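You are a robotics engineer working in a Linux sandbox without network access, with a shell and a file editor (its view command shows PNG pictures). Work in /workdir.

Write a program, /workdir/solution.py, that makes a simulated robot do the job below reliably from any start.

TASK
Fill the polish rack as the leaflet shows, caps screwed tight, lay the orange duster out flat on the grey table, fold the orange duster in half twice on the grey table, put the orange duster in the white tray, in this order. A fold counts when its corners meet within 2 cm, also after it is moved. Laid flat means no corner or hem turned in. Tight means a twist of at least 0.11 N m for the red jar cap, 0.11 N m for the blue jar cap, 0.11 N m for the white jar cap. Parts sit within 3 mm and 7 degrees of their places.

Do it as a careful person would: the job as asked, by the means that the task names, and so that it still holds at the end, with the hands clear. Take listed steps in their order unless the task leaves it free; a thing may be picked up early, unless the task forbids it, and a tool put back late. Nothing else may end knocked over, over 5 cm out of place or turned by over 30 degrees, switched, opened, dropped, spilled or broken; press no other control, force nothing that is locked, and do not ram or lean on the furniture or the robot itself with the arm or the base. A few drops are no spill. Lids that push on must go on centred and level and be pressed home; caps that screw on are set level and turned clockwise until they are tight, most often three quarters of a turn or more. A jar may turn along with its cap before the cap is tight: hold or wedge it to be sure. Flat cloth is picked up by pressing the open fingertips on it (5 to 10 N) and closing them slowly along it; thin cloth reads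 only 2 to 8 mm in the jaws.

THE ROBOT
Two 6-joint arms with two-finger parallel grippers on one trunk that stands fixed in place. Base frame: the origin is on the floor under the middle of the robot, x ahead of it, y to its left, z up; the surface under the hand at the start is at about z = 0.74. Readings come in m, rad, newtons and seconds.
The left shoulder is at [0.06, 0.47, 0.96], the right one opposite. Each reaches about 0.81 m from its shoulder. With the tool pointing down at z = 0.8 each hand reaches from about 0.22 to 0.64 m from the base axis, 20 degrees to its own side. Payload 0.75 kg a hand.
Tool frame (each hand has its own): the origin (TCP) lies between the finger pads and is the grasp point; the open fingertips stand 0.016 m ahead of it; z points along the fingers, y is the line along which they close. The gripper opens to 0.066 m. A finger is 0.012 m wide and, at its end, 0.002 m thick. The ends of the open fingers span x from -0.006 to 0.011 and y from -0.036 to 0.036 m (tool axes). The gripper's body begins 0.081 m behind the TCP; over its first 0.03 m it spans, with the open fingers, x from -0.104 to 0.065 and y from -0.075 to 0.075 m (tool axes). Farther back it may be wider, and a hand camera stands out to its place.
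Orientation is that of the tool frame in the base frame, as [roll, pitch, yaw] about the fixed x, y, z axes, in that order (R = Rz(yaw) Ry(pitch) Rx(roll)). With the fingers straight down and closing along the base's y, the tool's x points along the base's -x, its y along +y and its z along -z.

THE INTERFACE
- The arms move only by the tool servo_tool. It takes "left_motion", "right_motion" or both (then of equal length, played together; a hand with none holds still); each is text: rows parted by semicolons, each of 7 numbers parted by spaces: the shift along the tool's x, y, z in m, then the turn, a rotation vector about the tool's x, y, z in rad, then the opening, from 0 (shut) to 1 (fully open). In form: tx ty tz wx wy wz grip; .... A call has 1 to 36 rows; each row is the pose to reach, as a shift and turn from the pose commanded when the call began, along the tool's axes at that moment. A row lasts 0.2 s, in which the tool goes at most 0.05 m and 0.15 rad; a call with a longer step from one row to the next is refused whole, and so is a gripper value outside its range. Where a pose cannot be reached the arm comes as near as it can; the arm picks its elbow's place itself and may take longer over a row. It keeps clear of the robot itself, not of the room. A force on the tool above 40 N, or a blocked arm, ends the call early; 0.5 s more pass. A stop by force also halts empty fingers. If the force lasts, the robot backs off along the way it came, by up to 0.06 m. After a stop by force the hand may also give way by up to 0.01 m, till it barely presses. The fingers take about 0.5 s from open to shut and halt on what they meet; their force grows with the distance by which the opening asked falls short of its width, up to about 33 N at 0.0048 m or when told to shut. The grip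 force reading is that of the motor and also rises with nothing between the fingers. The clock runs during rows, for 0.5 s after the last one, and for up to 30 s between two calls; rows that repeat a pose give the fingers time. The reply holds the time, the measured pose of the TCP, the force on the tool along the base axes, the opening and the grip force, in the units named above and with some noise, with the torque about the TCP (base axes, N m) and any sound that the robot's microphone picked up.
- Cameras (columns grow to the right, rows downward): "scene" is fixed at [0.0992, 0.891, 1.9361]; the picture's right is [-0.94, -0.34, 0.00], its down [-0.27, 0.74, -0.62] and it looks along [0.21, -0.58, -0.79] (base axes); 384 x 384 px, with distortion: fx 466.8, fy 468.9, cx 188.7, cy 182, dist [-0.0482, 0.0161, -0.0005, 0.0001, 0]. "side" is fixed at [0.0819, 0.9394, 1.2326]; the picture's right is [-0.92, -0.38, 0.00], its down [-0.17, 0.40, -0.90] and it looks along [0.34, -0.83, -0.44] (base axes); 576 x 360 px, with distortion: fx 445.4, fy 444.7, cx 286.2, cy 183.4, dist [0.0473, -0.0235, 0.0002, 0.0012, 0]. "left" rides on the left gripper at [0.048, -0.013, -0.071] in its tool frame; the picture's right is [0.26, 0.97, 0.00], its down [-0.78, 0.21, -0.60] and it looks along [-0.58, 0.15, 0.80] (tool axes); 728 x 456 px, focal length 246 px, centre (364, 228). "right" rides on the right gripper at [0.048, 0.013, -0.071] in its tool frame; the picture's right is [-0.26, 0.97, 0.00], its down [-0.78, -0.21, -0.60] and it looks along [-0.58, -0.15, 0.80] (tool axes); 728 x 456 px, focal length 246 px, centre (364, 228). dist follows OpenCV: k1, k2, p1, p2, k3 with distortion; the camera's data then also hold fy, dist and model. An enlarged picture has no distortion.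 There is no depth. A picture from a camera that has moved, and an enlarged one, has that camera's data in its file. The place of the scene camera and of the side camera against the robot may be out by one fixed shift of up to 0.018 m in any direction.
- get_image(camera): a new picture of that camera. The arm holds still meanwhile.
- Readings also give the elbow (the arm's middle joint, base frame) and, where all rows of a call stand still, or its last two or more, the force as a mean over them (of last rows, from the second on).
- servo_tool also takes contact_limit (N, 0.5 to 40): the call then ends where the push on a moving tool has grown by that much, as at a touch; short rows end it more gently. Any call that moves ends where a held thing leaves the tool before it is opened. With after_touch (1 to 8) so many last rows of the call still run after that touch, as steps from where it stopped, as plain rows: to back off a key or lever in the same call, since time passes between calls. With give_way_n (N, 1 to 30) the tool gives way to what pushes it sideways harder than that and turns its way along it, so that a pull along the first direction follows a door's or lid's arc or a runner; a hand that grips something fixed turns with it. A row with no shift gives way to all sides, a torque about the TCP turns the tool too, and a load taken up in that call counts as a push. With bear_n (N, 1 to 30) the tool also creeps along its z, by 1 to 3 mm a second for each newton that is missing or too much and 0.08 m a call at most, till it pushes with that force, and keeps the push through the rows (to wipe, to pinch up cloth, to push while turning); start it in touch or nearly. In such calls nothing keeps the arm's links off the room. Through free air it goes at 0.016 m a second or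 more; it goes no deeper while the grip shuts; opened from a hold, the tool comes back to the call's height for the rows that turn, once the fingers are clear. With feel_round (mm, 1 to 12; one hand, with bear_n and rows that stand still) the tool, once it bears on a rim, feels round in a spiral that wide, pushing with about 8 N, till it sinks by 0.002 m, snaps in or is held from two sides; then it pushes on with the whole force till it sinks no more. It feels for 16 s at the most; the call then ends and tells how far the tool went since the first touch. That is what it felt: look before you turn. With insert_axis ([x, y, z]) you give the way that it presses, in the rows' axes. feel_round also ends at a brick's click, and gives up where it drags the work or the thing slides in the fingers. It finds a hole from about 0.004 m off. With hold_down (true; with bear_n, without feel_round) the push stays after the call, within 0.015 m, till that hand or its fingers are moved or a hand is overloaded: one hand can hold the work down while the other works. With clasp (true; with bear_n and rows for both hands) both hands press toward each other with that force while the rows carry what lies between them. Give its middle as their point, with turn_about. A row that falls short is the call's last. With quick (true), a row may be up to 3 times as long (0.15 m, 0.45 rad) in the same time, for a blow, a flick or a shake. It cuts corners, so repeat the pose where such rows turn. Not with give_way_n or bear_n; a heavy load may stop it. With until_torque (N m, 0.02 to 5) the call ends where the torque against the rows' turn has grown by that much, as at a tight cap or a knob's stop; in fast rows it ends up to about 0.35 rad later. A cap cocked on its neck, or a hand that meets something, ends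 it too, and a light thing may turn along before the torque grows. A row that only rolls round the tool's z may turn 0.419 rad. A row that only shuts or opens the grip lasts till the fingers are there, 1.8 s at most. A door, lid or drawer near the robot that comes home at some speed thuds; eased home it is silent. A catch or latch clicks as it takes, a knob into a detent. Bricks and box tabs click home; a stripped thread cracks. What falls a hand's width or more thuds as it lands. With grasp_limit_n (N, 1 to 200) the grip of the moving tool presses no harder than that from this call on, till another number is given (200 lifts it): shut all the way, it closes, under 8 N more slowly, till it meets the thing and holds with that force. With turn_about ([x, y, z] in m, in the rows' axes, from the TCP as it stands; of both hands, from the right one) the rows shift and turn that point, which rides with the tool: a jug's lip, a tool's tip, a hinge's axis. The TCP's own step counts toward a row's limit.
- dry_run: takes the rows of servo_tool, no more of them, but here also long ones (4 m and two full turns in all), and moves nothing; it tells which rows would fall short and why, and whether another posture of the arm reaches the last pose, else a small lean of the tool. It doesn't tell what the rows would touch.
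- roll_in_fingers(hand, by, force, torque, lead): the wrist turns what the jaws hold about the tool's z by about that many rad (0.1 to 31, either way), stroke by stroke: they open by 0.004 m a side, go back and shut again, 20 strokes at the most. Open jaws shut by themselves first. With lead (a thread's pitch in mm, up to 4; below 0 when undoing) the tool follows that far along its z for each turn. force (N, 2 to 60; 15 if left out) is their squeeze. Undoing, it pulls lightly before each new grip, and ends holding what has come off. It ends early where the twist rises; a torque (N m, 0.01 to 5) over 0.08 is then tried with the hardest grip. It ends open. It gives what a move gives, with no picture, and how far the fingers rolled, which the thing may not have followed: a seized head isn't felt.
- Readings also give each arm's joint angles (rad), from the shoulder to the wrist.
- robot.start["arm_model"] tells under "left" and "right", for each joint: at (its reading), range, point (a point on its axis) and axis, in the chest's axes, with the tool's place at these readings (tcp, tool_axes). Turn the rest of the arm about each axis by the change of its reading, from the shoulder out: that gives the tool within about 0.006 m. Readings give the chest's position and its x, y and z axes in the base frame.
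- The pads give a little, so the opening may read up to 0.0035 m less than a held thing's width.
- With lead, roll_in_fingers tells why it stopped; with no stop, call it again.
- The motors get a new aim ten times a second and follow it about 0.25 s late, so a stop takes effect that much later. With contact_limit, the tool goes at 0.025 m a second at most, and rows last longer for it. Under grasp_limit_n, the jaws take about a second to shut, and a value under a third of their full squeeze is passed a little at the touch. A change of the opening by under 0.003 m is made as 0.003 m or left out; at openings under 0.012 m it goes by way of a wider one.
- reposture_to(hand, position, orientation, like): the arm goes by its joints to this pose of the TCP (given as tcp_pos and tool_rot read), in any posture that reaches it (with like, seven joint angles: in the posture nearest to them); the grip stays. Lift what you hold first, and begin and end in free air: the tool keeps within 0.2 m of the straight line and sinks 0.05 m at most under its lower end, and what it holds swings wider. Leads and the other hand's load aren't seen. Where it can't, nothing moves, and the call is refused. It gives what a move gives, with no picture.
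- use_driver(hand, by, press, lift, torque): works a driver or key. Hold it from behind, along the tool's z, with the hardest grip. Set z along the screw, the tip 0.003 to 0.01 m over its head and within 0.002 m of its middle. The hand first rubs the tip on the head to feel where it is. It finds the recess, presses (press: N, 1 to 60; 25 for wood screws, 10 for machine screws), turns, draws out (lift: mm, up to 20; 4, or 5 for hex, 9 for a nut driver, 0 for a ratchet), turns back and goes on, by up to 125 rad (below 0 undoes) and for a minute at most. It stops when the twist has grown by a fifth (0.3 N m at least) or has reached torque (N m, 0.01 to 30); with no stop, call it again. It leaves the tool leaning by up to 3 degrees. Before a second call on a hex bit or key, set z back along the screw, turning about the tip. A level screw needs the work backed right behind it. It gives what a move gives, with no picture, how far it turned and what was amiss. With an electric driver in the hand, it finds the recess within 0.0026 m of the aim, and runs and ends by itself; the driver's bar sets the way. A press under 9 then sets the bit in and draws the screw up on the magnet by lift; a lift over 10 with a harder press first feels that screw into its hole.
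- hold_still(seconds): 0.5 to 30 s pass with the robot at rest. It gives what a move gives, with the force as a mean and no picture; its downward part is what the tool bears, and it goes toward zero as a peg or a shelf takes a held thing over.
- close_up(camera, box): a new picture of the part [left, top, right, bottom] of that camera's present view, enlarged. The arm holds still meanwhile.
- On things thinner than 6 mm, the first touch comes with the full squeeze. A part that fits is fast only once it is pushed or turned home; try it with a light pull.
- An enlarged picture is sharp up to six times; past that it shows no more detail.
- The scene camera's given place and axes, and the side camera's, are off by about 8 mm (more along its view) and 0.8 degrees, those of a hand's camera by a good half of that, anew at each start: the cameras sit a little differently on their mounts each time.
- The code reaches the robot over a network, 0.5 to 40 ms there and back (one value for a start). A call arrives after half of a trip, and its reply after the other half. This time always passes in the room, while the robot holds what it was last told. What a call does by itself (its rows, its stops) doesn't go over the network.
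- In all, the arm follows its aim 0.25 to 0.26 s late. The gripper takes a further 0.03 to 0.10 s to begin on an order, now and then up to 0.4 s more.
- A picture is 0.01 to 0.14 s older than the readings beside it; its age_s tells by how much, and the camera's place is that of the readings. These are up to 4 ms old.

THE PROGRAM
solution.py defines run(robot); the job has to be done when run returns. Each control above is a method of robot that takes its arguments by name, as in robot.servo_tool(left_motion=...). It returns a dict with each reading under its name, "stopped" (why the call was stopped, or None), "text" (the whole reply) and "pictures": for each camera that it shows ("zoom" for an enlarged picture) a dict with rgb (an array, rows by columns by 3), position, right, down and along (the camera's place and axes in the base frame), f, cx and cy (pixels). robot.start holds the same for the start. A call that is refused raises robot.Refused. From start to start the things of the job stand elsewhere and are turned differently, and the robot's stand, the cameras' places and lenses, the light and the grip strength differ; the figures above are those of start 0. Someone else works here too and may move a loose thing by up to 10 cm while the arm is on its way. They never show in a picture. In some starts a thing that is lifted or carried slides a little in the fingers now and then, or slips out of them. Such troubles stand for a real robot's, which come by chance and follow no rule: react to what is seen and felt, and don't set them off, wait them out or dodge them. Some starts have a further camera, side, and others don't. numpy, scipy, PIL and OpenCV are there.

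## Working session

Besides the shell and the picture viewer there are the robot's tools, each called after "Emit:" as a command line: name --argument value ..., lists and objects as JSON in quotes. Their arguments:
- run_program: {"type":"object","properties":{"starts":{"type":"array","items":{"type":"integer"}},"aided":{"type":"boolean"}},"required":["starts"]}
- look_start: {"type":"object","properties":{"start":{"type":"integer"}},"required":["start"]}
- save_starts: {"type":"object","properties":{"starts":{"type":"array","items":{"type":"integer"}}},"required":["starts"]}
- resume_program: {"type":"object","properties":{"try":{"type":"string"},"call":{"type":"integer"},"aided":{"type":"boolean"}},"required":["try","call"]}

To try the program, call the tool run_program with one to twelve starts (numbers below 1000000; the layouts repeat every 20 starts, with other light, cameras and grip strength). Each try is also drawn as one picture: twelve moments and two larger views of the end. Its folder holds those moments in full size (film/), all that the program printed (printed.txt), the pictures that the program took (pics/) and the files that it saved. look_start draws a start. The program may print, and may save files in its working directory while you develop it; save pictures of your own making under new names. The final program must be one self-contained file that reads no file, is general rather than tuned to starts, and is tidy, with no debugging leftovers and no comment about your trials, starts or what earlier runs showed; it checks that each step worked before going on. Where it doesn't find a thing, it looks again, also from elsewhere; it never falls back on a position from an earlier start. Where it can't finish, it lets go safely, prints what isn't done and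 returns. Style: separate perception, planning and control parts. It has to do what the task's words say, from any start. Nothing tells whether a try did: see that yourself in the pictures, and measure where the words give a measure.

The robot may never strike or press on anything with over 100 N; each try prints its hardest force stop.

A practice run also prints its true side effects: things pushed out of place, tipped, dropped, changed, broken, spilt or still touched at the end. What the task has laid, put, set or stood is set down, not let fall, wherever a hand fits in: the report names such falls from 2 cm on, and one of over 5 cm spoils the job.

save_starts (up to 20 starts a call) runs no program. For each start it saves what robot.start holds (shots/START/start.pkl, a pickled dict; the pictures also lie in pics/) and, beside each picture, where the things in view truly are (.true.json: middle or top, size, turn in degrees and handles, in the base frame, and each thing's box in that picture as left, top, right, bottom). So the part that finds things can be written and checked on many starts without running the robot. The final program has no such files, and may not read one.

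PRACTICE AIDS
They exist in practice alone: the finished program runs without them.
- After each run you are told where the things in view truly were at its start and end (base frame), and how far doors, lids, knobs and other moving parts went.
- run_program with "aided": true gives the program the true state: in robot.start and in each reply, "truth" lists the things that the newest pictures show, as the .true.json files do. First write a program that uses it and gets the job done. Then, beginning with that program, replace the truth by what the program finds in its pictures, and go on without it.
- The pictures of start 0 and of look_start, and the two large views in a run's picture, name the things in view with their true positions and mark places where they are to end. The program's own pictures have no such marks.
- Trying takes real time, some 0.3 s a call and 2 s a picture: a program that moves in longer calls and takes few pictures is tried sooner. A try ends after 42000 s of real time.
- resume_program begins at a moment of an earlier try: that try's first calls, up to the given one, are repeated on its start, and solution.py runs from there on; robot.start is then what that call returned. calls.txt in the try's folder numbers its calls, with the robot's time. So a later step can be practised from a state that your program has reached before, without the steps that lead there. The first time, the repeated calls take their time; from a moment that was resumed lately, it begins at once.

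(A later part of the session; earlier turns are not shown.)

```bash
cd /workdir && cat src/l_cloth_job.py src/m_run.py
```

```text
MAT_SIZE = (0.27, 0.29, MAT - TABLE)


class DusterWork:
    """Lays the duster out flat between the mat and the dish, folds it twice and puts it in the tray."""

    def __init__(self, bench):
        self.bench, self.body = bench, bench.body
        self.left, self.right = self.arms = bench.body.arms
        self.mat = self.edge = self.front = self.homes = self.trail = None
        self.chance = np.random.default_rng(0)

    def boxes(self):
        placed = [(self.bench.rack, RACK_SIZE), (self.bench.rack @ pose(position=POCKET_X * X), (0.052, 0.25, 0.071)),
                  (self.mat, MAT_SIZE), (self.bench.dish, DISH.size), (self.bench.tray, TRAY.size)]
        return [box for box in placed if box[0] is not None]

    def zone(self):
        return along_outline(rectangle(self.front[0] + SIDE / 2, self.front[1], 0.32, 0.3, TABLE), 0.05)[0]

    def free_corner(self):
        """Where the table's near edge meets the line of the mat's right edge."""
        for side, aside in itertools.product((None, X, -Y), (0.23, 0.3)):
            start = at_height(self.bench.rack[:3, 3], TABLE) - [0.13, aside - 0.04, 0]
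            view = self.bench.view_of(self.left, start + rectangle(-0.06, 0.02, 0.24, 0.2, 0), side)
            runs = [bare_run(view, start, direction) for direction in (-X, Y)]
            if None not in runs and 0.05 < runs[0] < 0.3 and runs[1] < aside - 0.04:
                return start + [-runs[0], runs[1], 0]
        raise Setback("the free part of the table was not found")

    def slide(self, pattern, frame, goal):
        """Takes the dish or the tray by its right wall and slides it to a goal; returns where it then stands."""
        for _ in range(3):
            ahead = heading(wrap(bearing(frame[:3, 0]), 2 * np.pi / pattern.turns))
            turn = wrap(bearing(goal[:3, 0]) - bearing(ahead), 2 * np.pi / pattern.turns)
            if norm((goal - frame)[:2, 3]) < 0.018 and abs(turn) < 0.09:
                break
            motion = pose(rot(turn * Z), at_height(goal[:3, 3] - rot(turn * Z) @ frame[:3, 3], 0))
            inward = np.cross(Z, ahead)
            inner = at_height(frame[:3, 3] - (pattern.size[1] / 2 - 0.018) * inward - 0.06 * ahead, TABLE + 0.011)
            hold = min(pinch_stances(self.right, inner, inward, 0, 0.032, [], motion=motion), key=lambda option: option[0])[1]
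            self.hover({self.right: hold}, 0.06, 0.032)
            self.body.move({self.right: hold}, speed=0.06, rest=1)
            self.body.set_grip([self.right], 0, grasp_limit_n=25)
            self.body.move({self.right: shifted(hold, 0.004 * Z)}, speed=0.03, pressing=True)
            self.body.move({self.right: shifted(motion @ hold, 0.004 * Z)}, speed=0.06, turn_rate=0.25, pressing=True)
            self.body.move({self.right: motion @ hold}, speed=0.03, rest=1, pressing=True)
            self.body.set_grip([self.right], 0.024)
            self.withdraw({self.right: UPRIGHT})
            frame = self.bench.locate(pattern, goal[:3, 3])
        return frame

    def draw_tray_near(self):
        """Slides the tray to just behind the dish, where the right hand reaches well."""
        near = pose(rot(-0.1 * Z), [apply(self.bench.dish, DISH.box())[:, 0].max() + 0.132, self.bench.dish[1, 3], TABLE])
        self.bench.tray = self.slide(TRAY, self.bench.locate(TRAY, self.bench.tray[:3, 3]), near)

    def make_room(self):
        """Finds the place for the duster, and slides the dish and the tray aside if that is too narrow."""
        self.edge, mat_side = self.free_corner()[:2]
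        self.mat = pose(position=[self.edge + 0.21, mat_side + MAT_SIZE[1] / 2, TABLE])
        self.bench.dish = self.bench.locate(DISH, self.bench.dish[:3, 3])
        self.bench.tray = self.bench.locate(TRAY, [self.edge + 0.39, mat_side - 0.52, TABLE])
        self.homes = self.bench.dish, self.bench.tray
        left_side = min(mat_side, 0.23)
        x, y = self.bench.dish[:2, 3]
        if apply(self.bench.dish, DISH.box())[:, 1].max() > left_side - 0.375:
            aside = pose(position=[min(x, self.edge + 0.135), left_side - 0.4 - DISH.size[1] / 2, TABLE])
            self.bench.dish = self.slide(DISH, self.bench.dish, aside)
        if apply(self.bench.tray, TRAY.box())[:, 1].max() > left_side - 0.375:
            self.draw_tray_near()
        y = left_side - 0.2
        farthest = min(arm.shoulder[0] + np.sqrt(0.67 ** 2 - (abs(y - arm.shoulder[1]) - SIDE / 2) ** 2) for arm in self.arms)
        self.front = np.array([max(self.edge + 0.045, min(0.33, farthest - SIDE)), y, TABLE])

    def put_back(self):
        """Slides the tray and the dish to where they stood."""
        dish, tray = self.homes
        self.bench.tray = self.slide(TRAY, self.bench.locate(TRAY, self.bench.tray[:3, 3]), tray)
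        self.bench.dish = self.slide(DISH, self.bench.locate(DISH, self.bench.dish[:3, 3]), dish)
        if max(norm((frame - home)[:2, 3]) for frame, home in zip((self.bench.dish, self.bench.tray), self.homes)) > 0.04:
            raise Setback("the dish or the tray is not back in its place")

    def survey(self, points=None, z=TABLE + THICKNESS):
        """The duster's outline, from views of both hands, until all of it has been seen."""
        points, views = self.zone() if points is None else points, []
        for arm in [self.right, self.left] * 3:
            if norm((np.mean(points, axis=0) - arm.shoulder)[:2]) < 0.78:
                views.append(self.bench.view_of(arm, points))
            spread = Spread(views, z) if views else None
            if spread is None or spread.area < 0.1 * SIDE ** 2:
                points = along_outline(rectangle(self.front[0] + 0.2, 0.25 * arm.sense, 0.4, 0.5, TABLE), 0.06)[0]
            elif len(views) > 1 and not len(spread.unseen):
                return spread
            else:
                points = np.vstack([spread.unseen[::3], spread.outline[::100 if len(spread.unseen) else 20]])
        if spread.area < 0.1 * SIDE ** 2:
            raise Setback("the duster was not found")
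        return spread

    def glide(self, ways, **options):
        """Takes the fingertips through waypoints, and goes on after a slip if the hands still hold the duster."""
        routes = {arm: route for arm, (_, route) in plan_ways({arm: arm.tool for arm in ways}, ways, self.boxes()).items()}
        if any(route is None for route in routes.values()):
            raise Setback("the hands cannot go their way")
        for _ in range(3):
            stopped = self.body.trace(routes, **options)
            if not stopped:
                return
            if "left the tool" not in stopped:
                break
            self.check_hold(ways)
            passed = np.argmin(sum(norm(route - arm.joints) for arm, route in routes.items()))
            routes = {arm: route[passed:] for arm, route in routes.items()}
        raise Setback("a move with the duster was cut short")

    def carry(self, legs, speed):
        for leg in legs:
            self.check_hold(leg)
            self.glide(leg, speed=speed, rest=2)

    def withdraw(self, aways):
        """Takes the hands up and a little to the side."""
        self.glide({arm: [(tip_of(arm.tool) + step, yaw_of(arm.tool), lean_of(arm.tool))
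                          for step in (0.015 * away + 0.02 * Z, 0.025 * away + 0.08 * Z)] for arm, away in aways.items()}, speed=0.12)

    def hover(self, goals, height=0.06, opening=FULL_OPENING):
        others = {arm: parking(arm) for arm in self.arms if arm not in goals}
        self.body.move({arm: shifted(frame, height * Z) for arm, frame in goals.items()} | others, grip=opening / FULL_OPENING)

    def pinch(self, goals, width, depth, thickest, rolls=(0.0, 0.0)):
        """Presses the open fingertips down and closes them slowly along the cloth; returns the hands' poses."""
        self.hover(goals)
        goals = {arm: shifted(frame, (TABLE - apply(frame, [[0, y, FINGERTIP] for y in (-width / 2, width / 2)])[:, 2].min()) * Z)
                 for arm, frame in goals.items()}
        self.body.move({arm: shifted(frame, 0.03 * Z) for arm, frame in goals.items()}, speed=0.1, grip=width / FULL_OPENING)
        self.body.move({arm: shifted(frame, 0.012 * Z) for arm, frame in goals.items()}, speed=0.08, rest=1)
        for arm, frame in goals.items():
            self.body.line_up(arm, FINGERTIP * Z, tip_of(frame), -Z, 0.0015)
        self.body.move({arm: shifted(frame, -depth * Z) for arm, frame in goals.items()}, speed=0.05, rest=1, pressing=True)
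        gaps = [*np.arange(width - 0.008, 0.012, -0.008), 0, 0]
        closing = {arm: [[0, 0, 0, 0, 0, roll * min(1, (width - gap) / (width - 0.018)), gap / FULL_OPENING] for gap in gaps]
                   for arm, roll in zip(goals, rolls)}
        if self.body.servo(closing, grasp_limit_n=FULL_FORCE)["stopped"]:
            self.body.set_grip(list(goals), 0)
        self.check_hold(goals, thickest)
        return {arm: arm.tool for arm in goals}

    def check_hold(self, arms, thickest=0.03):
        for arm in arms:
            if not 0.0012 < arm.opening < thickest:
                raise Setback(f"the {arm.side} hand has no good hold of the duster")

    def let_go(self):
        """Lowers what the hands hold onto the free part of the table, opens them and lifts them clear."""
        holding = [arm for arm in self.arms if arm.grip == 0 and arm.opening > 0.0012 and tip_of(arm.tool)[2] > TABLE + 0.05]
        places = {arm: self.front + [0.14, -0.1 * arm.sense, 0] for arm in holding}
        with contextlib.suppress(Setback):
            if holding:
                self.glide({arm: [(at_height(place, z), easy_yaw(arm, yaw_of(arm.tool), place), UPRIGHT)
                                  for z in (tip_of(arm.tool)[2], TABLE + 0.045)] for arm, place in places.items()}, speed=0.12)
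        self.body.set_grip(self.arms, 0.045)
        for arm in self.arms:
            with contextlib.suppress(Setback):
                if tip_of(arm.tool)[2] < TABLE + 0.08:
                    self.withdraw({arm: -0.5 * arm.sense * Y})

    def open_on_table(self, aways, rise=0.004, opening=0.035):
        """Opens the hands that have laid the duster down, and draws them away."""
        self.body.move({arm: shifted(arm.tool, rise * Z) for arm in aways}, speed=0.02, grip=opening / FULL_OPENING, rest=2)
        self.withdraw(aways)

    def draw_out(self, arm):
        """Lifts the duster by the one hand that holds it, and lays it down in a line."""
        self.carry(line_legs(self.front, {arm: arm.tool}), 0.17)
        self.open_on_table({arm: UPRIGHT})

    def take_from(self, box, attempt):
        """Takes the duster out of the dish or the tray, if it lies there; later attempts reach deeper, nearer its middle."""
        heap = Spread([self.bench.view_of(self.right, apply(box, DISH.box(0.04)))], TABLE + 0.03)
        if heap.area < 0.05 * SIDE ** 2 or np.abs(apply(inv(box), heap.centre)[:2]).max() > 0.11:
            return False
        outward = heap.outline[np.argmax(norm(heap.outline - heap.centre))] - heap.centre
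        local = np.clip(apply(inv(box), heap.centre + 0.4 * 0.6 ** attempt * outward), -0.062, 0.062)
        tip = at_height(apply(box, local), TABLE + max(0.005, 0.011 - 0.003 * attempt))
        options = pinch_stances(self.right, tip, np.cross(outward, Z), 0.8, 0, self.boxes()[:2])
        goals = {self.right: min(options, key=lambda option: option[0])[1]}
        self.hover(goals, 0.09, 0.05)
        self.body.move(goals, speed=0.06, pressing=True)
        self.body.set_grip([self.right], 0, 4, grasp_limit_n=FULL_FORCE)
        self.draw_out(self.right)
        return True

    def shake_open(self, spread, misses):
        """Pinches the top layer with one hand, so that any folds fall open, and draws the duster out from there."""
        indices, likeness = spread.tips()
        tips = spread.at(indices[np.argsort(misses * self.chance.random(len(indices)) - likeness)])
        places = [spread.centre + share * (tip - spread.centre) for share in (self.chance.uniform(0.45, 0.7), 0.3) for tip in tips]
        pile = min(0.016, THICKNESS * SIDE ** 2 / spread.area)
        for place in filter(spread.covers, [*places, spread.centre]):
            arm = min(self.arms, key=lambda arm: norm(arm.shoulder - place))
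            inward = heading(bearing(spread.centre - place) + misses * self.chance.uniform(-1, 1))
            try:
                options = pinch_stances(arm, at_height(place + PINCH_WIDTH / 2 * inward, TABLE), inward, 1.0, PINCH_WIDTH, self.boxes())
            except Setback:
                continue
            self.pinch({arm: min(options, key=lambda option: option[0])[1]}, PINCH_WIDTH, min(0.006, 0.01 + 0.002 * misses - pile), 0.04)
            return self.draw_out(arm)
        raise Setback("the duster lies out of reach")

    def lay_by_hem(self, spread, misses):
        """Lifts the duster by a hem in both hands, lets it hang out, and draws it onto the table; tells whether it could."""
        for options, length, offset in hem_pinches(self.arms, spread, self.boxes())[misses:misses + 4]:
            legs_from = functools.partial(hem_legs, self.front, length, offset)
            try:
                goals = choose_hold(options, legs_from, self.boxes())
            except Setback:
                continue
            self.carry(legs_from(self.pinch(goals, PINCH_WIDTH, 0.005, 0.014)), 0.13)
            self.open_on_table({arm: -heading(0.2 * arm.sense) for arm in goals})
            return True
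        return False

    def crease_place(self):
        """Where the crease of the first fold is laid."""
        return np.array([max(0.345, self.edge + 0.045), self.front[1] + 0.028, TABLE])

    def ridge_hold(self, spread):
        """The poses that pinch up the duster's middle line; None unless it lies flat on the bare table, within reach."""
        if not spread.is_flat() or clearance(spread.outline, self.boxes()) < 0.004 or spread.outline[:, 0].min() < self.edge:
            return None
        far_left, far_right, near_left, near_right = corners = spread.corners()
        leftward = unit(far_left + near_left - far_right - near_right)
        away = np.cross(leftward, Z)
        tips = {arm: at_height(corners.mean(axis=0) + BIAS * away - SPACING * arm.sense * leftward, TABLE) for arm in self.arms}
        closings = {arm: rot(-skew * Z) @ away for arm, skew in zip(self.arms, SKEWS)}
        try:
            options = {arm: pinch_stances(arm, tips[arm] + WIDTH1 / 2 * closing, closing, 0, WIDTH1, self.boxes() + fences(arm, tips))
                       for arm, closing in closings.items()}
            return choose_hold(options, functools.partial(ridge_legs, self.crease_place()), self.boxes())
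        except Setback:
            return None

    def spread_out(self, folded):
        """Takes the duster from where it is and lays it out again and again; returns the hold for folding it, once it is flat."""
        boxes, misses, stalls, area = [self.bench.dish], 0, 0, 0.0
        for _ in range(60):
            try:
                if boxes and self.take_from(boxes[0], misses):
                    misses = 0
                boxes = []
                spread = self.survey()
                hold = self.ridge_hold(spread)
                if hold:
                    return hold
                stalls, area = (stalls + 1) * (abs(spread.area - area) < 0.04 * SIDE ** 2), spread.area
                boxes = [box for box in (self.bench.dish, self.bench.tray) if np.abs(apply(inv(box), spread.centre)[:2]).max() < 0.1]
                if boxes:
                    continue
                stuck = (folded and area < 0.7 * SIDE ** 2) or stalls >= (2 if area < 0.95 * SIDE ** 2 else 5)
                if stuck or not self.lay_by_hem(spread, misses):
                    self.shake_open(spread, misses)
                    folded, stalls = False, 0
                misses = 0
            except Setback as setback:
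                print(f"Trying again, as {setback}.")
                misses += 1
                self.let_go()
        raise Setback("the duster would not lie flat")

    def fold_once(self, hold):
        """Pinches up the middle line with both hands, so that the halves hang side by side, and lays them down."""
        crease = self.crease_place()
        self.carry(ridge_legs(crease, self.pinch(hold, WIDTH1, DEPTH1, 0.012, -ROLL1 * np.array(SKEWS))), 0.1)
        self.open_on_table({arm: -X for arm in hold})
        strip = self.survey(along_outline(rectangle(crease[0] + SIDE / 4, crease[1], 0.18, 0.3, TABLE), 0.05)[0], TABLE + 2 * THICKNESS)
        if not strip.is_rectangle(0.131, SIDE, 0.016):
            raise Setback("the first fold is not true")
        return strip

    def far_left_corner(self, expected):
        """The far left corner of the folded duster and the way its far hem runs, as the left hand sees them."""
        around = expected + rectangle(-0.06, -0.02, 0.2, 0.14, 0)
        for side in (Y, None):
            self.body.move({self.left: vantage(self.left, around, side)}, grip=1, rest=1)
            end = Spread([self.body.look(self.left)], TABLE + 0.007).left_end(expected)
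            if end is not None:
                self.body.move({self.left: parking(self.left)})
                return end
        raise Setback("the left end of the duster is not where it was")

    def fold_twice(self, strip):
        """Pinches the right end, draws the duster toward that arm's side, and takes this end over to the other one."""
        arm, (far_left, far_right, near_left, near_right) = self.right, strip.corners()
        way = unit(far_left + near_left - far_right - near_right)
        hem = strip.edge(far_right + ALONG * np.cross(Z, way), way)
        room = strip.centre[1] - apply(self.bench.dish, DISH.box())[:, 1].max()
        back = np.clip(room - 0.065, 0, 0.16) * way
        legs_from = functools.partial(end_legs, way, back, far_left - back, way)
        options = {arm: pinch_stances(arm, at_height(hem + INNER * way, TABLE), way, 0, WIDTH2, self.boxes(), (TILT2, 0.3, 0.2))}
        starts = self.pinch(choose_hold(options, legs_from, self.boxes()), WIDTH2, DEPTH2, 0.013)
        self.carry(legs_from(starts)[:1], 0.1)
        corner, onward = self.far_left_corner(far_left - back)
        self.carry(end_legs(way, back, corner, onward, starts)[1:], 0.1)
        self.open_on_table({arm: onward})
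        self.trail = np.cross(onward, Z)
        return self.survey_stack(corner - SIDE / 4 * (onward + self.trail))

    def shove(self, start, turn, end, width=0.05):
        """Presses the open fingertips lightly on the folded duster, turns it and slides it to a place."""
        arm, legs_from = self.right, functools.partial(shove_legs, turn, end)
        options = {arm: pinch_stances(arm, start, heading(arm.bearing_to(end) - turn + np.pi / 2), 0, 0, self.boxes()[:3])}
        goals = choose_hold(options, legs_from, self.boxes())
        self.hover(goals, 0.05, width)
        self.body.move({arm: shifted(goals[arm], 0.013 * Z)}, speed=0.08, rest=1)
        self.body.move(goals, speed=0.03, rest=1, pressing=True)
        self.glide(legs_from(goals)[0], speed=0.08, rest=1, pressing=True)
        self.withdraw({arm: UPRIGHT})

    def scoop(self, frame, crease):
        """Slides the lower fingertip along the table under a crease, while the upper one comes down on top."""
        arm, width, across = self.right, 0.056, frame[:3, 1] * np.sign(frame[2, 1])
        frame = shifted(frame, crease - 0.008 * self.trail + width / 2 * across - tip_of(frame))
        self.hover({arm: frame}, 0.05, width)
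        self.body.move({arm: shifted(frame, 0.012 * Z)}, speed=0.08, rest=1)
        self.body.line_up(arm, FINGERTIP * Z, tip_of(frame), -Z, 0.0015)
        self.body.move({arm: shifted(frame, -0.003 * Z)}, speed=0.04, rest=1, pressing=True)
        sliding = [(0.033 * share * self.trail - share * (width - 0.02) / 2 * across, width - share * (width - 0.02))
                   for share in np.minimum(np.arange(1, 9) / 7, 1)]
        for steps in (sliding, [(0.0055 * across, 0)] * 3):
            rows = [[*(shift @ frame[:3, :3]), 0, 0, 0, gap / FULL_OPENING] for shift, gap in steps]
            self.body.servo({arm: rows}, grasp_limit_n=FULL_FORCE)

    def tow(self, stack):
        """Scoops the duster up by the crease of its first fold, and draws it into the tray."""
        arm, legs_from = self.right, functools.partial(tow_legs, self.bench.tray, self.trail)
        crease = at_height(stack.edge(stack.centre - SIDE / 4 * self.trail, self.trail), TABLE)
        options = pinch_stances(arm, crease + 0.013 * self.trail + 0.019 * Z, self.trail, 0, 0, self.boxes(), (SCOOP_TILT, 0.65, 0.55))
        self.scoop(choose_hold({arm: options}, legs_from, self.boxes())[arm], crease)
        self.carry(legs_from({arm: arm.tool}), 0.06)
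        self.trail = square_to(self.bench.tray, Y)
        self.open_on_table({arm: -self.trail}, 0.01, 0.04)

    def side_view(self, target, azimuth, lowest=0.4):
        """An enlarged picture of a point from low down at one side; None if neither hand gets there."""
        for arm in sorted(self.arms, key=lambda arm: norm(target + 0.2 * heading(azimuth) - arm.shoulder)):
            frame = low_vantage(arm, target, azimuth, self.boxes(), lowest)
            if frame is not None:
                self.hover({arm: frame})
                self.body.move({arm: frame}, rest=2)
                view = self.body.look(arm, target + rectangle(0, 0, 0.06, 0.06, 0), 0.005)
                self.body.move({arm: shifted(frame, 0.06 * Z)})
                return view
        return None

    def survey_stack(self, place, z=TABLE):
        stack = self.survey(along_outline(rectangle(*place[:2], 0.2, 0.2, z), 0.04)[0], z + 3 * THICKNESS)
        self.trail = stack.axis(self.trail)
        if not stack.is_rectangle(0.13, 0.13, 0.022):
            raise Setback("the folded duster is not square")
        return stack

    def put_away(self, stack):
        self.draw_tray_near()
        place = self.bench.tray[:3, 3] + [-0.04, 0.265, 0]
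        place[0] = min(place[0], self.right.shoulder[0] + np.sqrt(0.66 ** 2 - (place[1] - self.right.shoulder[1]) ** 2))
        for _ in range(4):
            turn, off = wrap(np.pi / 2 - 0.1 - bearing(self.trail)), norm((stack.centre - place)[:2])
            if abs(turn) < 0.2 and off < 0.02:
                break
            self.shove(at_height(stack.centre, TABLE + 0.011), turn, at_height(place, TABLE + 0.011))
            trail, self.trail = self.trail, rot(turn * Z) @ self.trail
            stack = self.survey_stack(place)
            if off > 0.1 and norm((stack.centre - place)[:2]) > 0.8 * off:
                self.trail = stack.axis(trail)
        self.tow(stack)
        self.bench.tray = self.bench.locate(TRAY, self.bench.tray[:3, 3])
        stack = self.survey_stack(self.bench.tray[:3, 3], TABLE + 0.004)
        if np.abs(apply(inv(self.bench.tray), stack.outline)[:, :2]).max() > TRAY.size[0] / 2 - 0.003:
            raise Setback("the duster is not within the tray's walls")

    def fold_and_put_away(self):
        """Does the three steps in their order, and begins anew with laying out whenever one of them goes wrong."""
        for attempt in range(10):
            hold = self.spread_out(attempt > 0)
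            try:
                return self.put_away(self.fold_twice(self.fold_once(hold)))
            except Setback as setback:
                print(f"Laying the duster out again, as {setback}.")
                self.let_go()
        raise Setback("the duster would not stay folded")

    def finish(self):
        self.make_room()
        try:
            self.fold_and_put_away()
        finally:
            self.let_go()
            self.put_back()



def run(robot):
    bench = Bench(Body(robot))
    rack_work, duster_done = None, False
    try:
        bench.prepare_left()
        bench.prepare_right()
        rack_work = RackWork(bench)
        rack_work.fill()
        DusterWork(bench).finish()
        duster_done = True
    except Setback as setback:
        print(f"Stopping, as {setback}.")
    with contextlib.suppress(Setback):
        bench.body.move({arm: parking(arm) for arm in bench.body.arms}, grip=1)
    seated = [part.name for part in rack_work.seated] if rack_work else []
    undone = [f"the {part.name} is not in the rack" for part in leaflet_parts() if part.name not in seated]
    undone += [] if duster_done else ["the duster is not folded and put away"]
    print("Not done: " + "; ".join(undone) + "." if undone else "The rack is filled and the folded duster is in the tray.")
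```

```bash
cd /workdir && cat src/a_geometry.py src/b_control.py
```

```text
"""Fill the polish rack, then spread, fold and put away the duster.

The file has five parts: geometry, control, perception, planning and the job itself.
Lengths are in metres and angles in radians. Poses are 4 x 4 matrices in the base frame.
"""
import contextlib
import copy
import functools
import itertools
from dataclasses import dataclass

import cv2
import numpy as np
from scipy.interpolate import interp1d
from scipy.optimize import least_squares
from scipy.spatial.transform import Rotation

# ======================================================================================
# Geometry
# ======================================================================================

X, Y, Z = np.eye(3)
TABLE = 0.74
MAT = TABLE + 0.006
FINGERTIP = 0.016
FULL_OPENING = 0.066


class Setback(Exception):
    """A step did not work out."""


def rot(vector):
    return cv2.Rodrigues(np.asarray(vector, float))[0]


def rotvec(matrix):
    return Rotation.from_matrix(matrix).as_rotvec()


def pose(rotation=np.eye(3), position=(0, 0, 0)):
    """The pose with this rotation and position, or a stack of poses for a stack of rotations."""
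    frame = np.zeros(np.shape(rotation)[:-2] + (4, 4))
    frame[..., :3, :3], frame[..., :3, 3], frame[..., 3, 3] = rotation, position, 1
    return frame


def nudge(twist):
    """The pose given by three shifts and a rotation vector."""
    return pose(rot(twist[3:6]), twist[:3])


def inv(frame):
    return pose(frame[:3, :3].T, -frame[:3, :3].T @ frame[:3, 3])


def apply(frame, points):
    return np.asarray(points, float) @ frame[:3, :3].T + frame[:3, 3]


def shifted(frame, shift):
    return pose(frame[..., :3, :3], frame[..., :3, 3] + shift)


def norm(vectors):
    return np.linalg.norm(vectors, axis=-1)


def unit(vectors):
    return vectors / np.maximum(norm(vectors), 1e-12)[..., None]


def wrap(angle, period=2 * np.pi):
    return (angle + period / 2) % period - period / 2


def angle_between(a, b):
    return np.arccos(np.clip(unit(a) @ unit(b), -1, 1))


def turning(a, b):
    """The least rotation that takes the direction a to the direction b."""
    return rot(unit(np.cross(a, b)) * angle_between(a, b))


def bearing(vector):
    return np.arctan2(vector[1], vector[0])


def heading(angle):
    return np.array([np.cos(angle), np.sin(angle), 0.0])


def square_to(frame, direction):
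    """The level way along one of a frame's sides that is nearest to a direction."""
    return heading(bearing(direction) + wrap(bearing(frame[:3, 0]) - bearing(direction), np.pi / 2))


def at_height(point, z):
    return np.array([point[0], point[1], z])


def downward(yaw=0.0, lean=0.0, toward=None):
    """Fingers down and turned by yaw, then leaned so that they point to the bearing `toward`."""
    toward = yaw if toward is None else toward
    return rot(lean * heading(toward - np.pi / 2)) @ rot(yaw * Z) @ np.diag([-1.0, 1.0, -1.0])


def rectangle(x, y, length, width, z):
    return np.array([[x + a * length / 2, y + b * width / 2, z] for a, b in ((-1, -1), (1, -1), (1, 1), (-1, 1))])


def ring(radius, z):
    return np.array([radius * heading(angle) + z * Z for angle in np.linspace(0, 2 * np.pi, 40, endpoint=False)])


def rounded_box(length, width, height, radius):
    """Points on a box with rounded edges that stands on the origin."""
    octant = unit(np.array(list(itertools.product(range(3), repeat=3))[1:], float))
    corner = np.array([length, width, height]) / 2 - radius + radius * octant
    return np.vstack([corner * signs for signs in itertools.product((-1, 1), repeat=3)]) + height / 2 * Z


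def along_outline(corners, spacing):
    """Evenly spread points on a closed polygon, and the polygon's direction at each."""
    sides = np.roll(corners, -1, axis=0) - corners
    ends = np.cumsum(norm(sides))
    count = max(4, round(ends[-1] / spacing))
    way = (np.arange(count) + 0.5) * ends[-1] / count
    side = np.searchsorted(ends, way)
    directions = unit(sides[side])
    return corners[side] + sides[side] - directions * (ends[side] - way)[:, None], directions


# ======================================================================================
# Control
# ======================================================================================

JOINTS = [0, 1, 3, 4, 5, 6]
FRICTION = np.array([2.0, 15.0, 6.5, 1.5, 3.0, 2.0]) / 1000
JOINT_RATE = 1.2
ROW_SECONDS = 0.2
MOST_ROWS = 27


class Arm:
    """One arm's kinematics, its calibration and its latest readings."""

    def __init__(self, side, start):
        model = start["arm_model"][side]
        points = np.array(model["point"])[JOINTS] + start["chest position"]
        self.side = side
        self.sense = np.sign(model["axis"][0][2])
        self.shoulder = points[1]
        self.upper = norm(points[2] - points[1])
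        self.fore = norm(points[4] - points[2])
        self.hand = norm(np.add(model["tcp"], start["chest position"]) - points[4])
        self.crook = angle_between(points[2] - points[1], Z) * np.sign(points[2][0] - points[1][0]) - model["at"][1]
        self.low, self.high = np.array(model["range"])[JOINTS].T + [[0.04], [-0.04]]
        self.low[2], self.low[4] = self.crook + 0.3, 0.15
        self.errors = np.zeros(15)
        self.lag, self.friction, self.reversals = np.zeros(6), FRICTION, np.zeros(6)
        self.read(start)
        self.grip = min(1.0, self.opening / FULL_OPENING)
        self.mount = inv(self.reported) @ camera_pose(start["pictures"][side])

    def read(self, reply):
        turn = Rotation.from_euler("xyz", reply[self.side + "_tool_rot"]).as_matrix()
        self.reported = pose(turn, reply[self.side + "_tcp_pos"])
        self.joints = self.inverse(self.reported)
        if reply[self.side + "_joint angles"][JOINTS[4]] < 0:
            self.joints = wrap(self.joints * [1, 1, 1, 1, -1, 1] + [0, 0, 0, np.pi, 0, np.pi])
        self.opening = reply[self.side + "_opening"]
        self.force = np.array(reply[self.side + "_ft_force"])
        self.twist = reply[self.side + "_moment"][2]

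    def forward(self, q):
        waist = rot(self.sense * q[0] * Z)
        elbow = self.shoulder + waist @ rot((q[1] + self.crook) * Y) @ Z * self.upper
        forearm = waist @ rot((q[1] + q[2]) * Y)
        tool = forearm @ rot(self.sense * q[3] * Z) @ rot(q[4] * Y) @ rot(self.sense * q[5] * Z)
        return pose(tool, elbow + forearm[:, 2] * self.fore + tool[:, 2] * self.hand)

    def inverse(self, frame):
        wrist = frame[..., :3, 3] - self.hand * frame[..., :3, 2] - self.shoulder
        cosine = (norm(wrist) ** 2 - self.upper ** 2 - self.fore ** 2) / (2 * self.upper * self.fore)
        waist, bend = bearing(wrist.T), np.arccos(np.clip(cosine, -1, 1))
        rise = angle_between(wrist, Z) - np.arctan2(self.fore * np.sin(bend), self.upper + self.fore * np.cos(bend))
        rest = Rotation.from_euler("yz", np.transpose([rise + bend, waist])).inv().as_matrix() @ frame[..., :3, :3]
        return np.transpose([self.sense * waist, rise - self.crook, bend + self.crook,
                             self.sense * bearing(rest[..., 2].T), angle_between(rest[..., 2], Z),
                             self.sense * np.arctan2(rest[..., 2, 1], -rest[..., 2, 0])])

    def true_tool(self, joints, errors):
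        """The errors are six joint offsets, a shift of the whole arm and a twist of the camera's mount."""
        return shifted(self.forward(joints + errors[:6]), errors[6:9])

    def true_mount(self, errors):
        return nudge(errors[9:]) @ self.mount

    @property
    def tool(self):
        return self.true_tool(self.joints, self.errors)

    def solve(self, frame):
        """The joint readings at which the tool truly has this pose."""
        return self.inverse(shifted(frame, -self.errors[6:9])) - self.errors[:6]

    def reaches(self, frame, margin=0.05, swing=1.7):
        """Whether the joints stay this far within their limits, and the forearm rolls by less than `swing`."""
        joints = self.solve(frame)
        return np.all((joints > self.low + margin) & (joints < self.high - margin), axis=-1) & (np.abs(joints[..., 3]) < swing)

    def bearing_to(self, point):
        return bearing(np.asarray(point)[:2] - self.shoulder[:2])

    def route(self, frames, count):
        """Joint readings for `count` even steps through the frames, along straight lines where the wrist allows it."""
        frames, ends, route = [self.tool, *frames], [self.joints, *map(self.solve, frames)], []
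        for progress in np.linspace(0, len(frames) - 1, count + 1)[1:]:
            k = min(int(progress), len(frames) - 2)
            a, b, share = frames[k], frames[k + 1], progress - k
            joints = ends[k] + share * (ends[k + 1] - ends[k])
            if min(ends[k][4], ends[k + 1][4]) > 0.45 and abs(ends[k + 1][3] - ends[k][3]) < 1.0:
                turn = rot(rotvec(turning(a[:3, 2], b[:3, 2])) * share) @ a[:3, :3]
                joints[:5] = self.solve(pose(turn, a[:3, 3] + share * (b[:3, 3] - a[:3, 3])))[:5]
            route.append(np.clip(joints, np.minimum(self.low, self.joints), self.high))
        return np.array(route)

    def durations(self, route, speed, turn_rate):
        """The seconds that each step of a route takes."""
        joints = np.vstack([self.joints, route])
        tools = np.array([self.forward(row) for row in joints])
        shifts, turns = np.diff(tools[:, :3, 3], axis=0), rotvec(tools[:-1, :3, :3].swapaxes(1, 2) @ tools[1:, :3, :3])
        return np.max([norm(shifts) / speed, norm(turns) / turn_rate, np.abs(np.diff(joints, axis=0)).max(axis=1) / JOINT_RATE], axis=0)

    def rows_for_one_call(self, route):
        """How much of a route fits in one call, whose rows must neither turn too far nor need too much halving."""
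        turns = [self.forward(joints)[:3, :3] for joints in [self.joints, *route[:MOST_ROWS]]]
        whole, steps = (norm([rotvec(a.T @ b) for a, b in pairs]) for pairs in (itertools.product(turns[:1], turns[1:]), zip(turns, turns[1:])))
        rows = np.cumsum(2 ** np.ceil(np.log2(np.maximum(steps / 0.135, 1))))
        return max(1, int(np.sum((np.maximum.accumulate(whole) < 2.0) & (rows <= MOST_ROWS))))

    def lead(self, route):
        """How far each command has to run ahead of the route to overcome the joints' friction."""
        resting = np.abs(route - self.joints).max(axis=0) < 0.0003
        lag, leads = np.where(resting, np.clip(self.lag, -self.friction / 2, self.friction / 2), self.lag), []
        for step in np.diff(np.vstack([self.joints, route]), axis=0):
            lag = np.clip(lag + step * self.friction / 0.0008, -self.friction, self.friction)
            leads.append(lag)
        return np.array(leads)

    def note_arrival(self, start, former_lag, goal, lead):
        """Corrects the lag after a free move, and learns the friction from short moves in which a joint turned back."""
        short = np.abs(goal - start).max() < 0.12
        if short:
            turned_back = former_lag * lead < -0.3 * self.friction ** 2
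            self.reversals = self.reversals + turned_back
            gain = turned_back * np.maximum(0.15, 1 / (1.5 + self.reversals))
            overshoot = (self.joints - goal) * np.sign(lead)
            self.friction = np.clip(self.friction - gain * overshoot, 0.001, 2 * FRICTION + 0.003)
        expected = np.clip(np.where(np.abs(self.joints - start) > 0.003, np.sign(lead), self.lag), -self.friction, self.friction)
        self.lag = expected + 0.25 * short * (self.lag - expected)

    def aimed(self, point, target, way):
        """The pose that has a point of the tool at the target, after a shift along the way and a swing across it.

        The swing is left to the wrist, which has less friction than the shoulder and the elbow.
        """
        joints = self.solve(shifted(self.tool, (target - apply(self.tool, point)) @ way * way))
        bend = joints[2] - self.joints[2]
        if abs(bend) < 0.014:
            joints += bend * np.array([0, 0.5, -1, 0, 0.5, 0])
        return self.swung(self.true_tool(joints, self.errors), point, target)

    def swung(self, frame, point, target):
        """A pose turned about the wrist so that a point of the tool lies in line with the target."""
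        here, wrist = apply(frame, [point, -self.hand * Z])
        swing = turning(here - wrist, target - wrist)
        return pose(swing, wrist - swing @ wrist) @ frame


class Body:
    """Both arms: turns poses into the robot's calls and keeps the readings up to date."""

    def __init__(self, robot):
        self.robot = robot
        self.left, self.right = self.arms = [Arm(side, robot.start) for side in ("left", "right")]

    def call(self, control, **arguments):
        try:
            reply = getattr(self.robot, control)(**arguments)
        except self.robot.Refused as refusal:
            raise Setback(f"{control} was refused: {refusal}") from refusal
        if "left_tcp_pos" in reply:
            for arm in self.arms:
                arm.read(reply)
        return reply

    def servo(self, rows, **options):
        """Plays rows of seven numbers, given for each arm; steps that are too long are halved."""
        tables = np.array([[[0, 0, 0, 0, 0, 0, arm.grip], *table] for arm, table in rows.items()])
        while True:
            steps = np.diff(tables, axis=1)
            long = np.flatnonzero(np.any((norm(steps[..., :3]) > 0.049) | (norm(steps[..., 3:6]) > 0.147), axis=0))
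            if not len(long):
                break
            tables = np.insert(tables, long + 1, tables[:, long] + steps[:, long] / 2, axis=1)
        motions = {arm.side + "_motion": "; ".join(" ".join(f"{value:.5f}" for value in row) for row in table[1:])
                   for arm, table in zip(rows, tables)}
        aims = [arm.inverse(arm.forward(arm.joints + arm.lag) @ nudge(table[-1])) for arm, table in zip(rows, tables)]
        reply = self.call("servo_tool", **motions, **options)
        for arm, table, aim in zip(rows, tables, aims):
            arm.grip = table[-1, 6]
            arm.lag = np.zeros(6) if reply["stopped"] or arm.joints[4] < 0.1 else wrap(aim - arm.joints)
        return reply

    def play(self, routes, grip=None, rest=0, pressing=False, **options):
        """Follows joint routes; returns why the robot stopped early, if it did."""
        while len(next(iter(routes.values()))):
            count = min(arm.rows_for_one_call(route) for arm, route in routes.items())
            rows, moves = {}, {}
            for arm, route in routes.items():
                leads = arm.lead(route[:count])
                origin = inv(arm.forward(arm.joints + arm.lag))
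                steps = [origin @ arm.forward(joints) for joints in route[:count] + leads]
                steps += steps[-1:] * (rest if count == len(route) else 0)
                rows[arm] = [[*step[:3, 3], *rotvec(step[:3, :3]), arm.grip if grip is None else grip] for step in steps]
                moves[arm] = arm.joints, arm.lag, route[count - 1], leads[-1]
            stopped = self.servo(rows, **options)["stopped"]
            if stopped:
                return stopped
            for arm in [] if pressing else routes:
                arm.note_arrival(*moves[arm])
            routes = {arm: route[count:] for arm, route in routes.items()}
        return None

    def trace(self, routes, speed=0.19, turn_rate=0.6, **options):
        """Follows joint routes of uneven steps at an even pace, all arms in step."""
        times = np.r_[0, np.cumsum(np.max([arm.durations(route, speed, turn_rate) for arm, route in routes.items()], axis=0) + 0.01)]
        moments = np.linspace(0, times[-1], int(times[-1] / ROW_SECONDS) + 2)[1:]
        return self.play({arm: interp1d(times, [arm.joints, *route], axis=0)(moments) for arm, route in routes.items()}, **options)

    def follow(self, paths, speed=0.19, turn_rate=0.6, **options):
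        """Takes each arm through its list of poses, all arms in step."""
        count = 1
        for arm, frames in paths.items():
            if not all(arm.reaches(frame, -0.02, np.pi) for frame in frames):
                raise Setback(f"the {arm.side} hand cannot reach {np.round(frames[-1][:3, 3], 3)}")
            seconds = 6 * arm.durations(arm.route(frames, 6 * len(frames)), speed, turn_rate).max()
            count = max(count, int(np.ceil(seconds / ROW_SECONDS)))
        return self.play({arm: arm.route(frames, count * len(frames)) for arm, frames in paths.items()}, **options)

    def move(self, goals, **options):
        return self.follow({arm: [frame] for arm, frame in goals.items()}, **options)

    def line_up(self, arm, point, target, way, within=0.0008):
        """Brings a point of the tool onto the line that runs along the way through the target."""
        for _ in range(4):
            miss = target - apply(arm.tool, point)
            across = miss - miss @ way * way
            if norm(across) < within:
                return
            self.move({arm: arm.aimed(point, target - miss + across, way)}, rest=1)

    def creep(self, arm, point, target, way, gaps):
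        """Takes a point of the tool along the way to a target, pausing at the gaps; returns how far it fell short."""
        for gap in gaps:
            if (target - apply(arm.tool, point)) @ way > gap + 0.001:
                self.move({arm: arm.aimed(point, target - gap * way, way)}, speed=0.03, rest=1)
            if (target - apply(arm.tool, point)) @ way > gap + 0.007:
                break
        return (target - apply(arm.tool, point)) @ way

    def stir_down(self, arm, point, target):
        """Lowers a point of the tool to a target in small circles, so that it does not stick on a chamfer."""
        start, goal = arm.joints, arm.solve(arm.aimed(point, target, -Z))
        route = []
        for k, share in enumerate(np.linspace(0, 1, MOST_ROWS - 1)[1:]):
            frame = arm.true_tool(start + share * (goal - start), arm.errors)
            offset = 0.0018 * heading(0.4 * np.pi * k) * (share < 1)
            route.append(arm.solve(arm.swung(frame, point, apply(frame, point) + offset)))
        self.play({arm: np.array(route)}, rest=1, pressing=True)
        return (apply(arm.tool, point) - target)[2]

    def warm_up(self, arm):
        """Moves to and fro a little, from which the arm learns its joints' friction."""
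        for shift in [[0.006, 0.008, 0.012], [-0.006, -0.008, -0.012]] * 3:
            self.move({arm: shifted(arm.tool, shift)}, speed=0.03, rest=1)

    def feel_in(self, arm):
        """Presses straight down and feels round until the held thing sinks into the hole under it."""
        axis = [float(value) for value in -arm.reported[2, :3]]
        self.servo({arm: [[0, 0, 0, 0, 0, 0, arm.grip]] * 3}, bear_n=6, feel_round=3, insert_axis=axis)
        arm.lag = np.zeros(6)

    def roll(self, arm, angle, lead=0.0, pace=0.14, **options):
        """Rolls the tool clockwise, advancing by `lead` for each radian; returns whether the robot stopped it."""
        angles = np.linspace(0, angle, int(abs(angle) / pace) + 2)[1:]
        return bool(self.servo({arm: [[0, 0, lead * turn, 0, 0, turn, arm.grip] for turn in angles]}, **options)["stopped"])

    def set_grip(self, arms, opening, rows=2, **options):
        """Moves only the fingers, to an opening in metres."""
        grip = float(np.clip(opening / FULL_OPENING, 0, 1))
        return self.servo({arm: [[0, 0, 0, 0, 0, 0, grip]] * rows for arm in arms}, **options)

    def look(self, arm, points=None, margin=0.02):
        """A picture from the hand's camera, enlarged round the points if any are given."""
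        if points is None:
            picture = self.call("get_image", camera=arm.side)["pictures"][arm.side]
        else:
            box = zoom_box(arm.tool @ arm.true_mount(arm.errors), points, margin)
            picture = self.call("close_up", camera=arm.side, box=box)["pictures"]["zoom"]
        return View(picture, arm)
```

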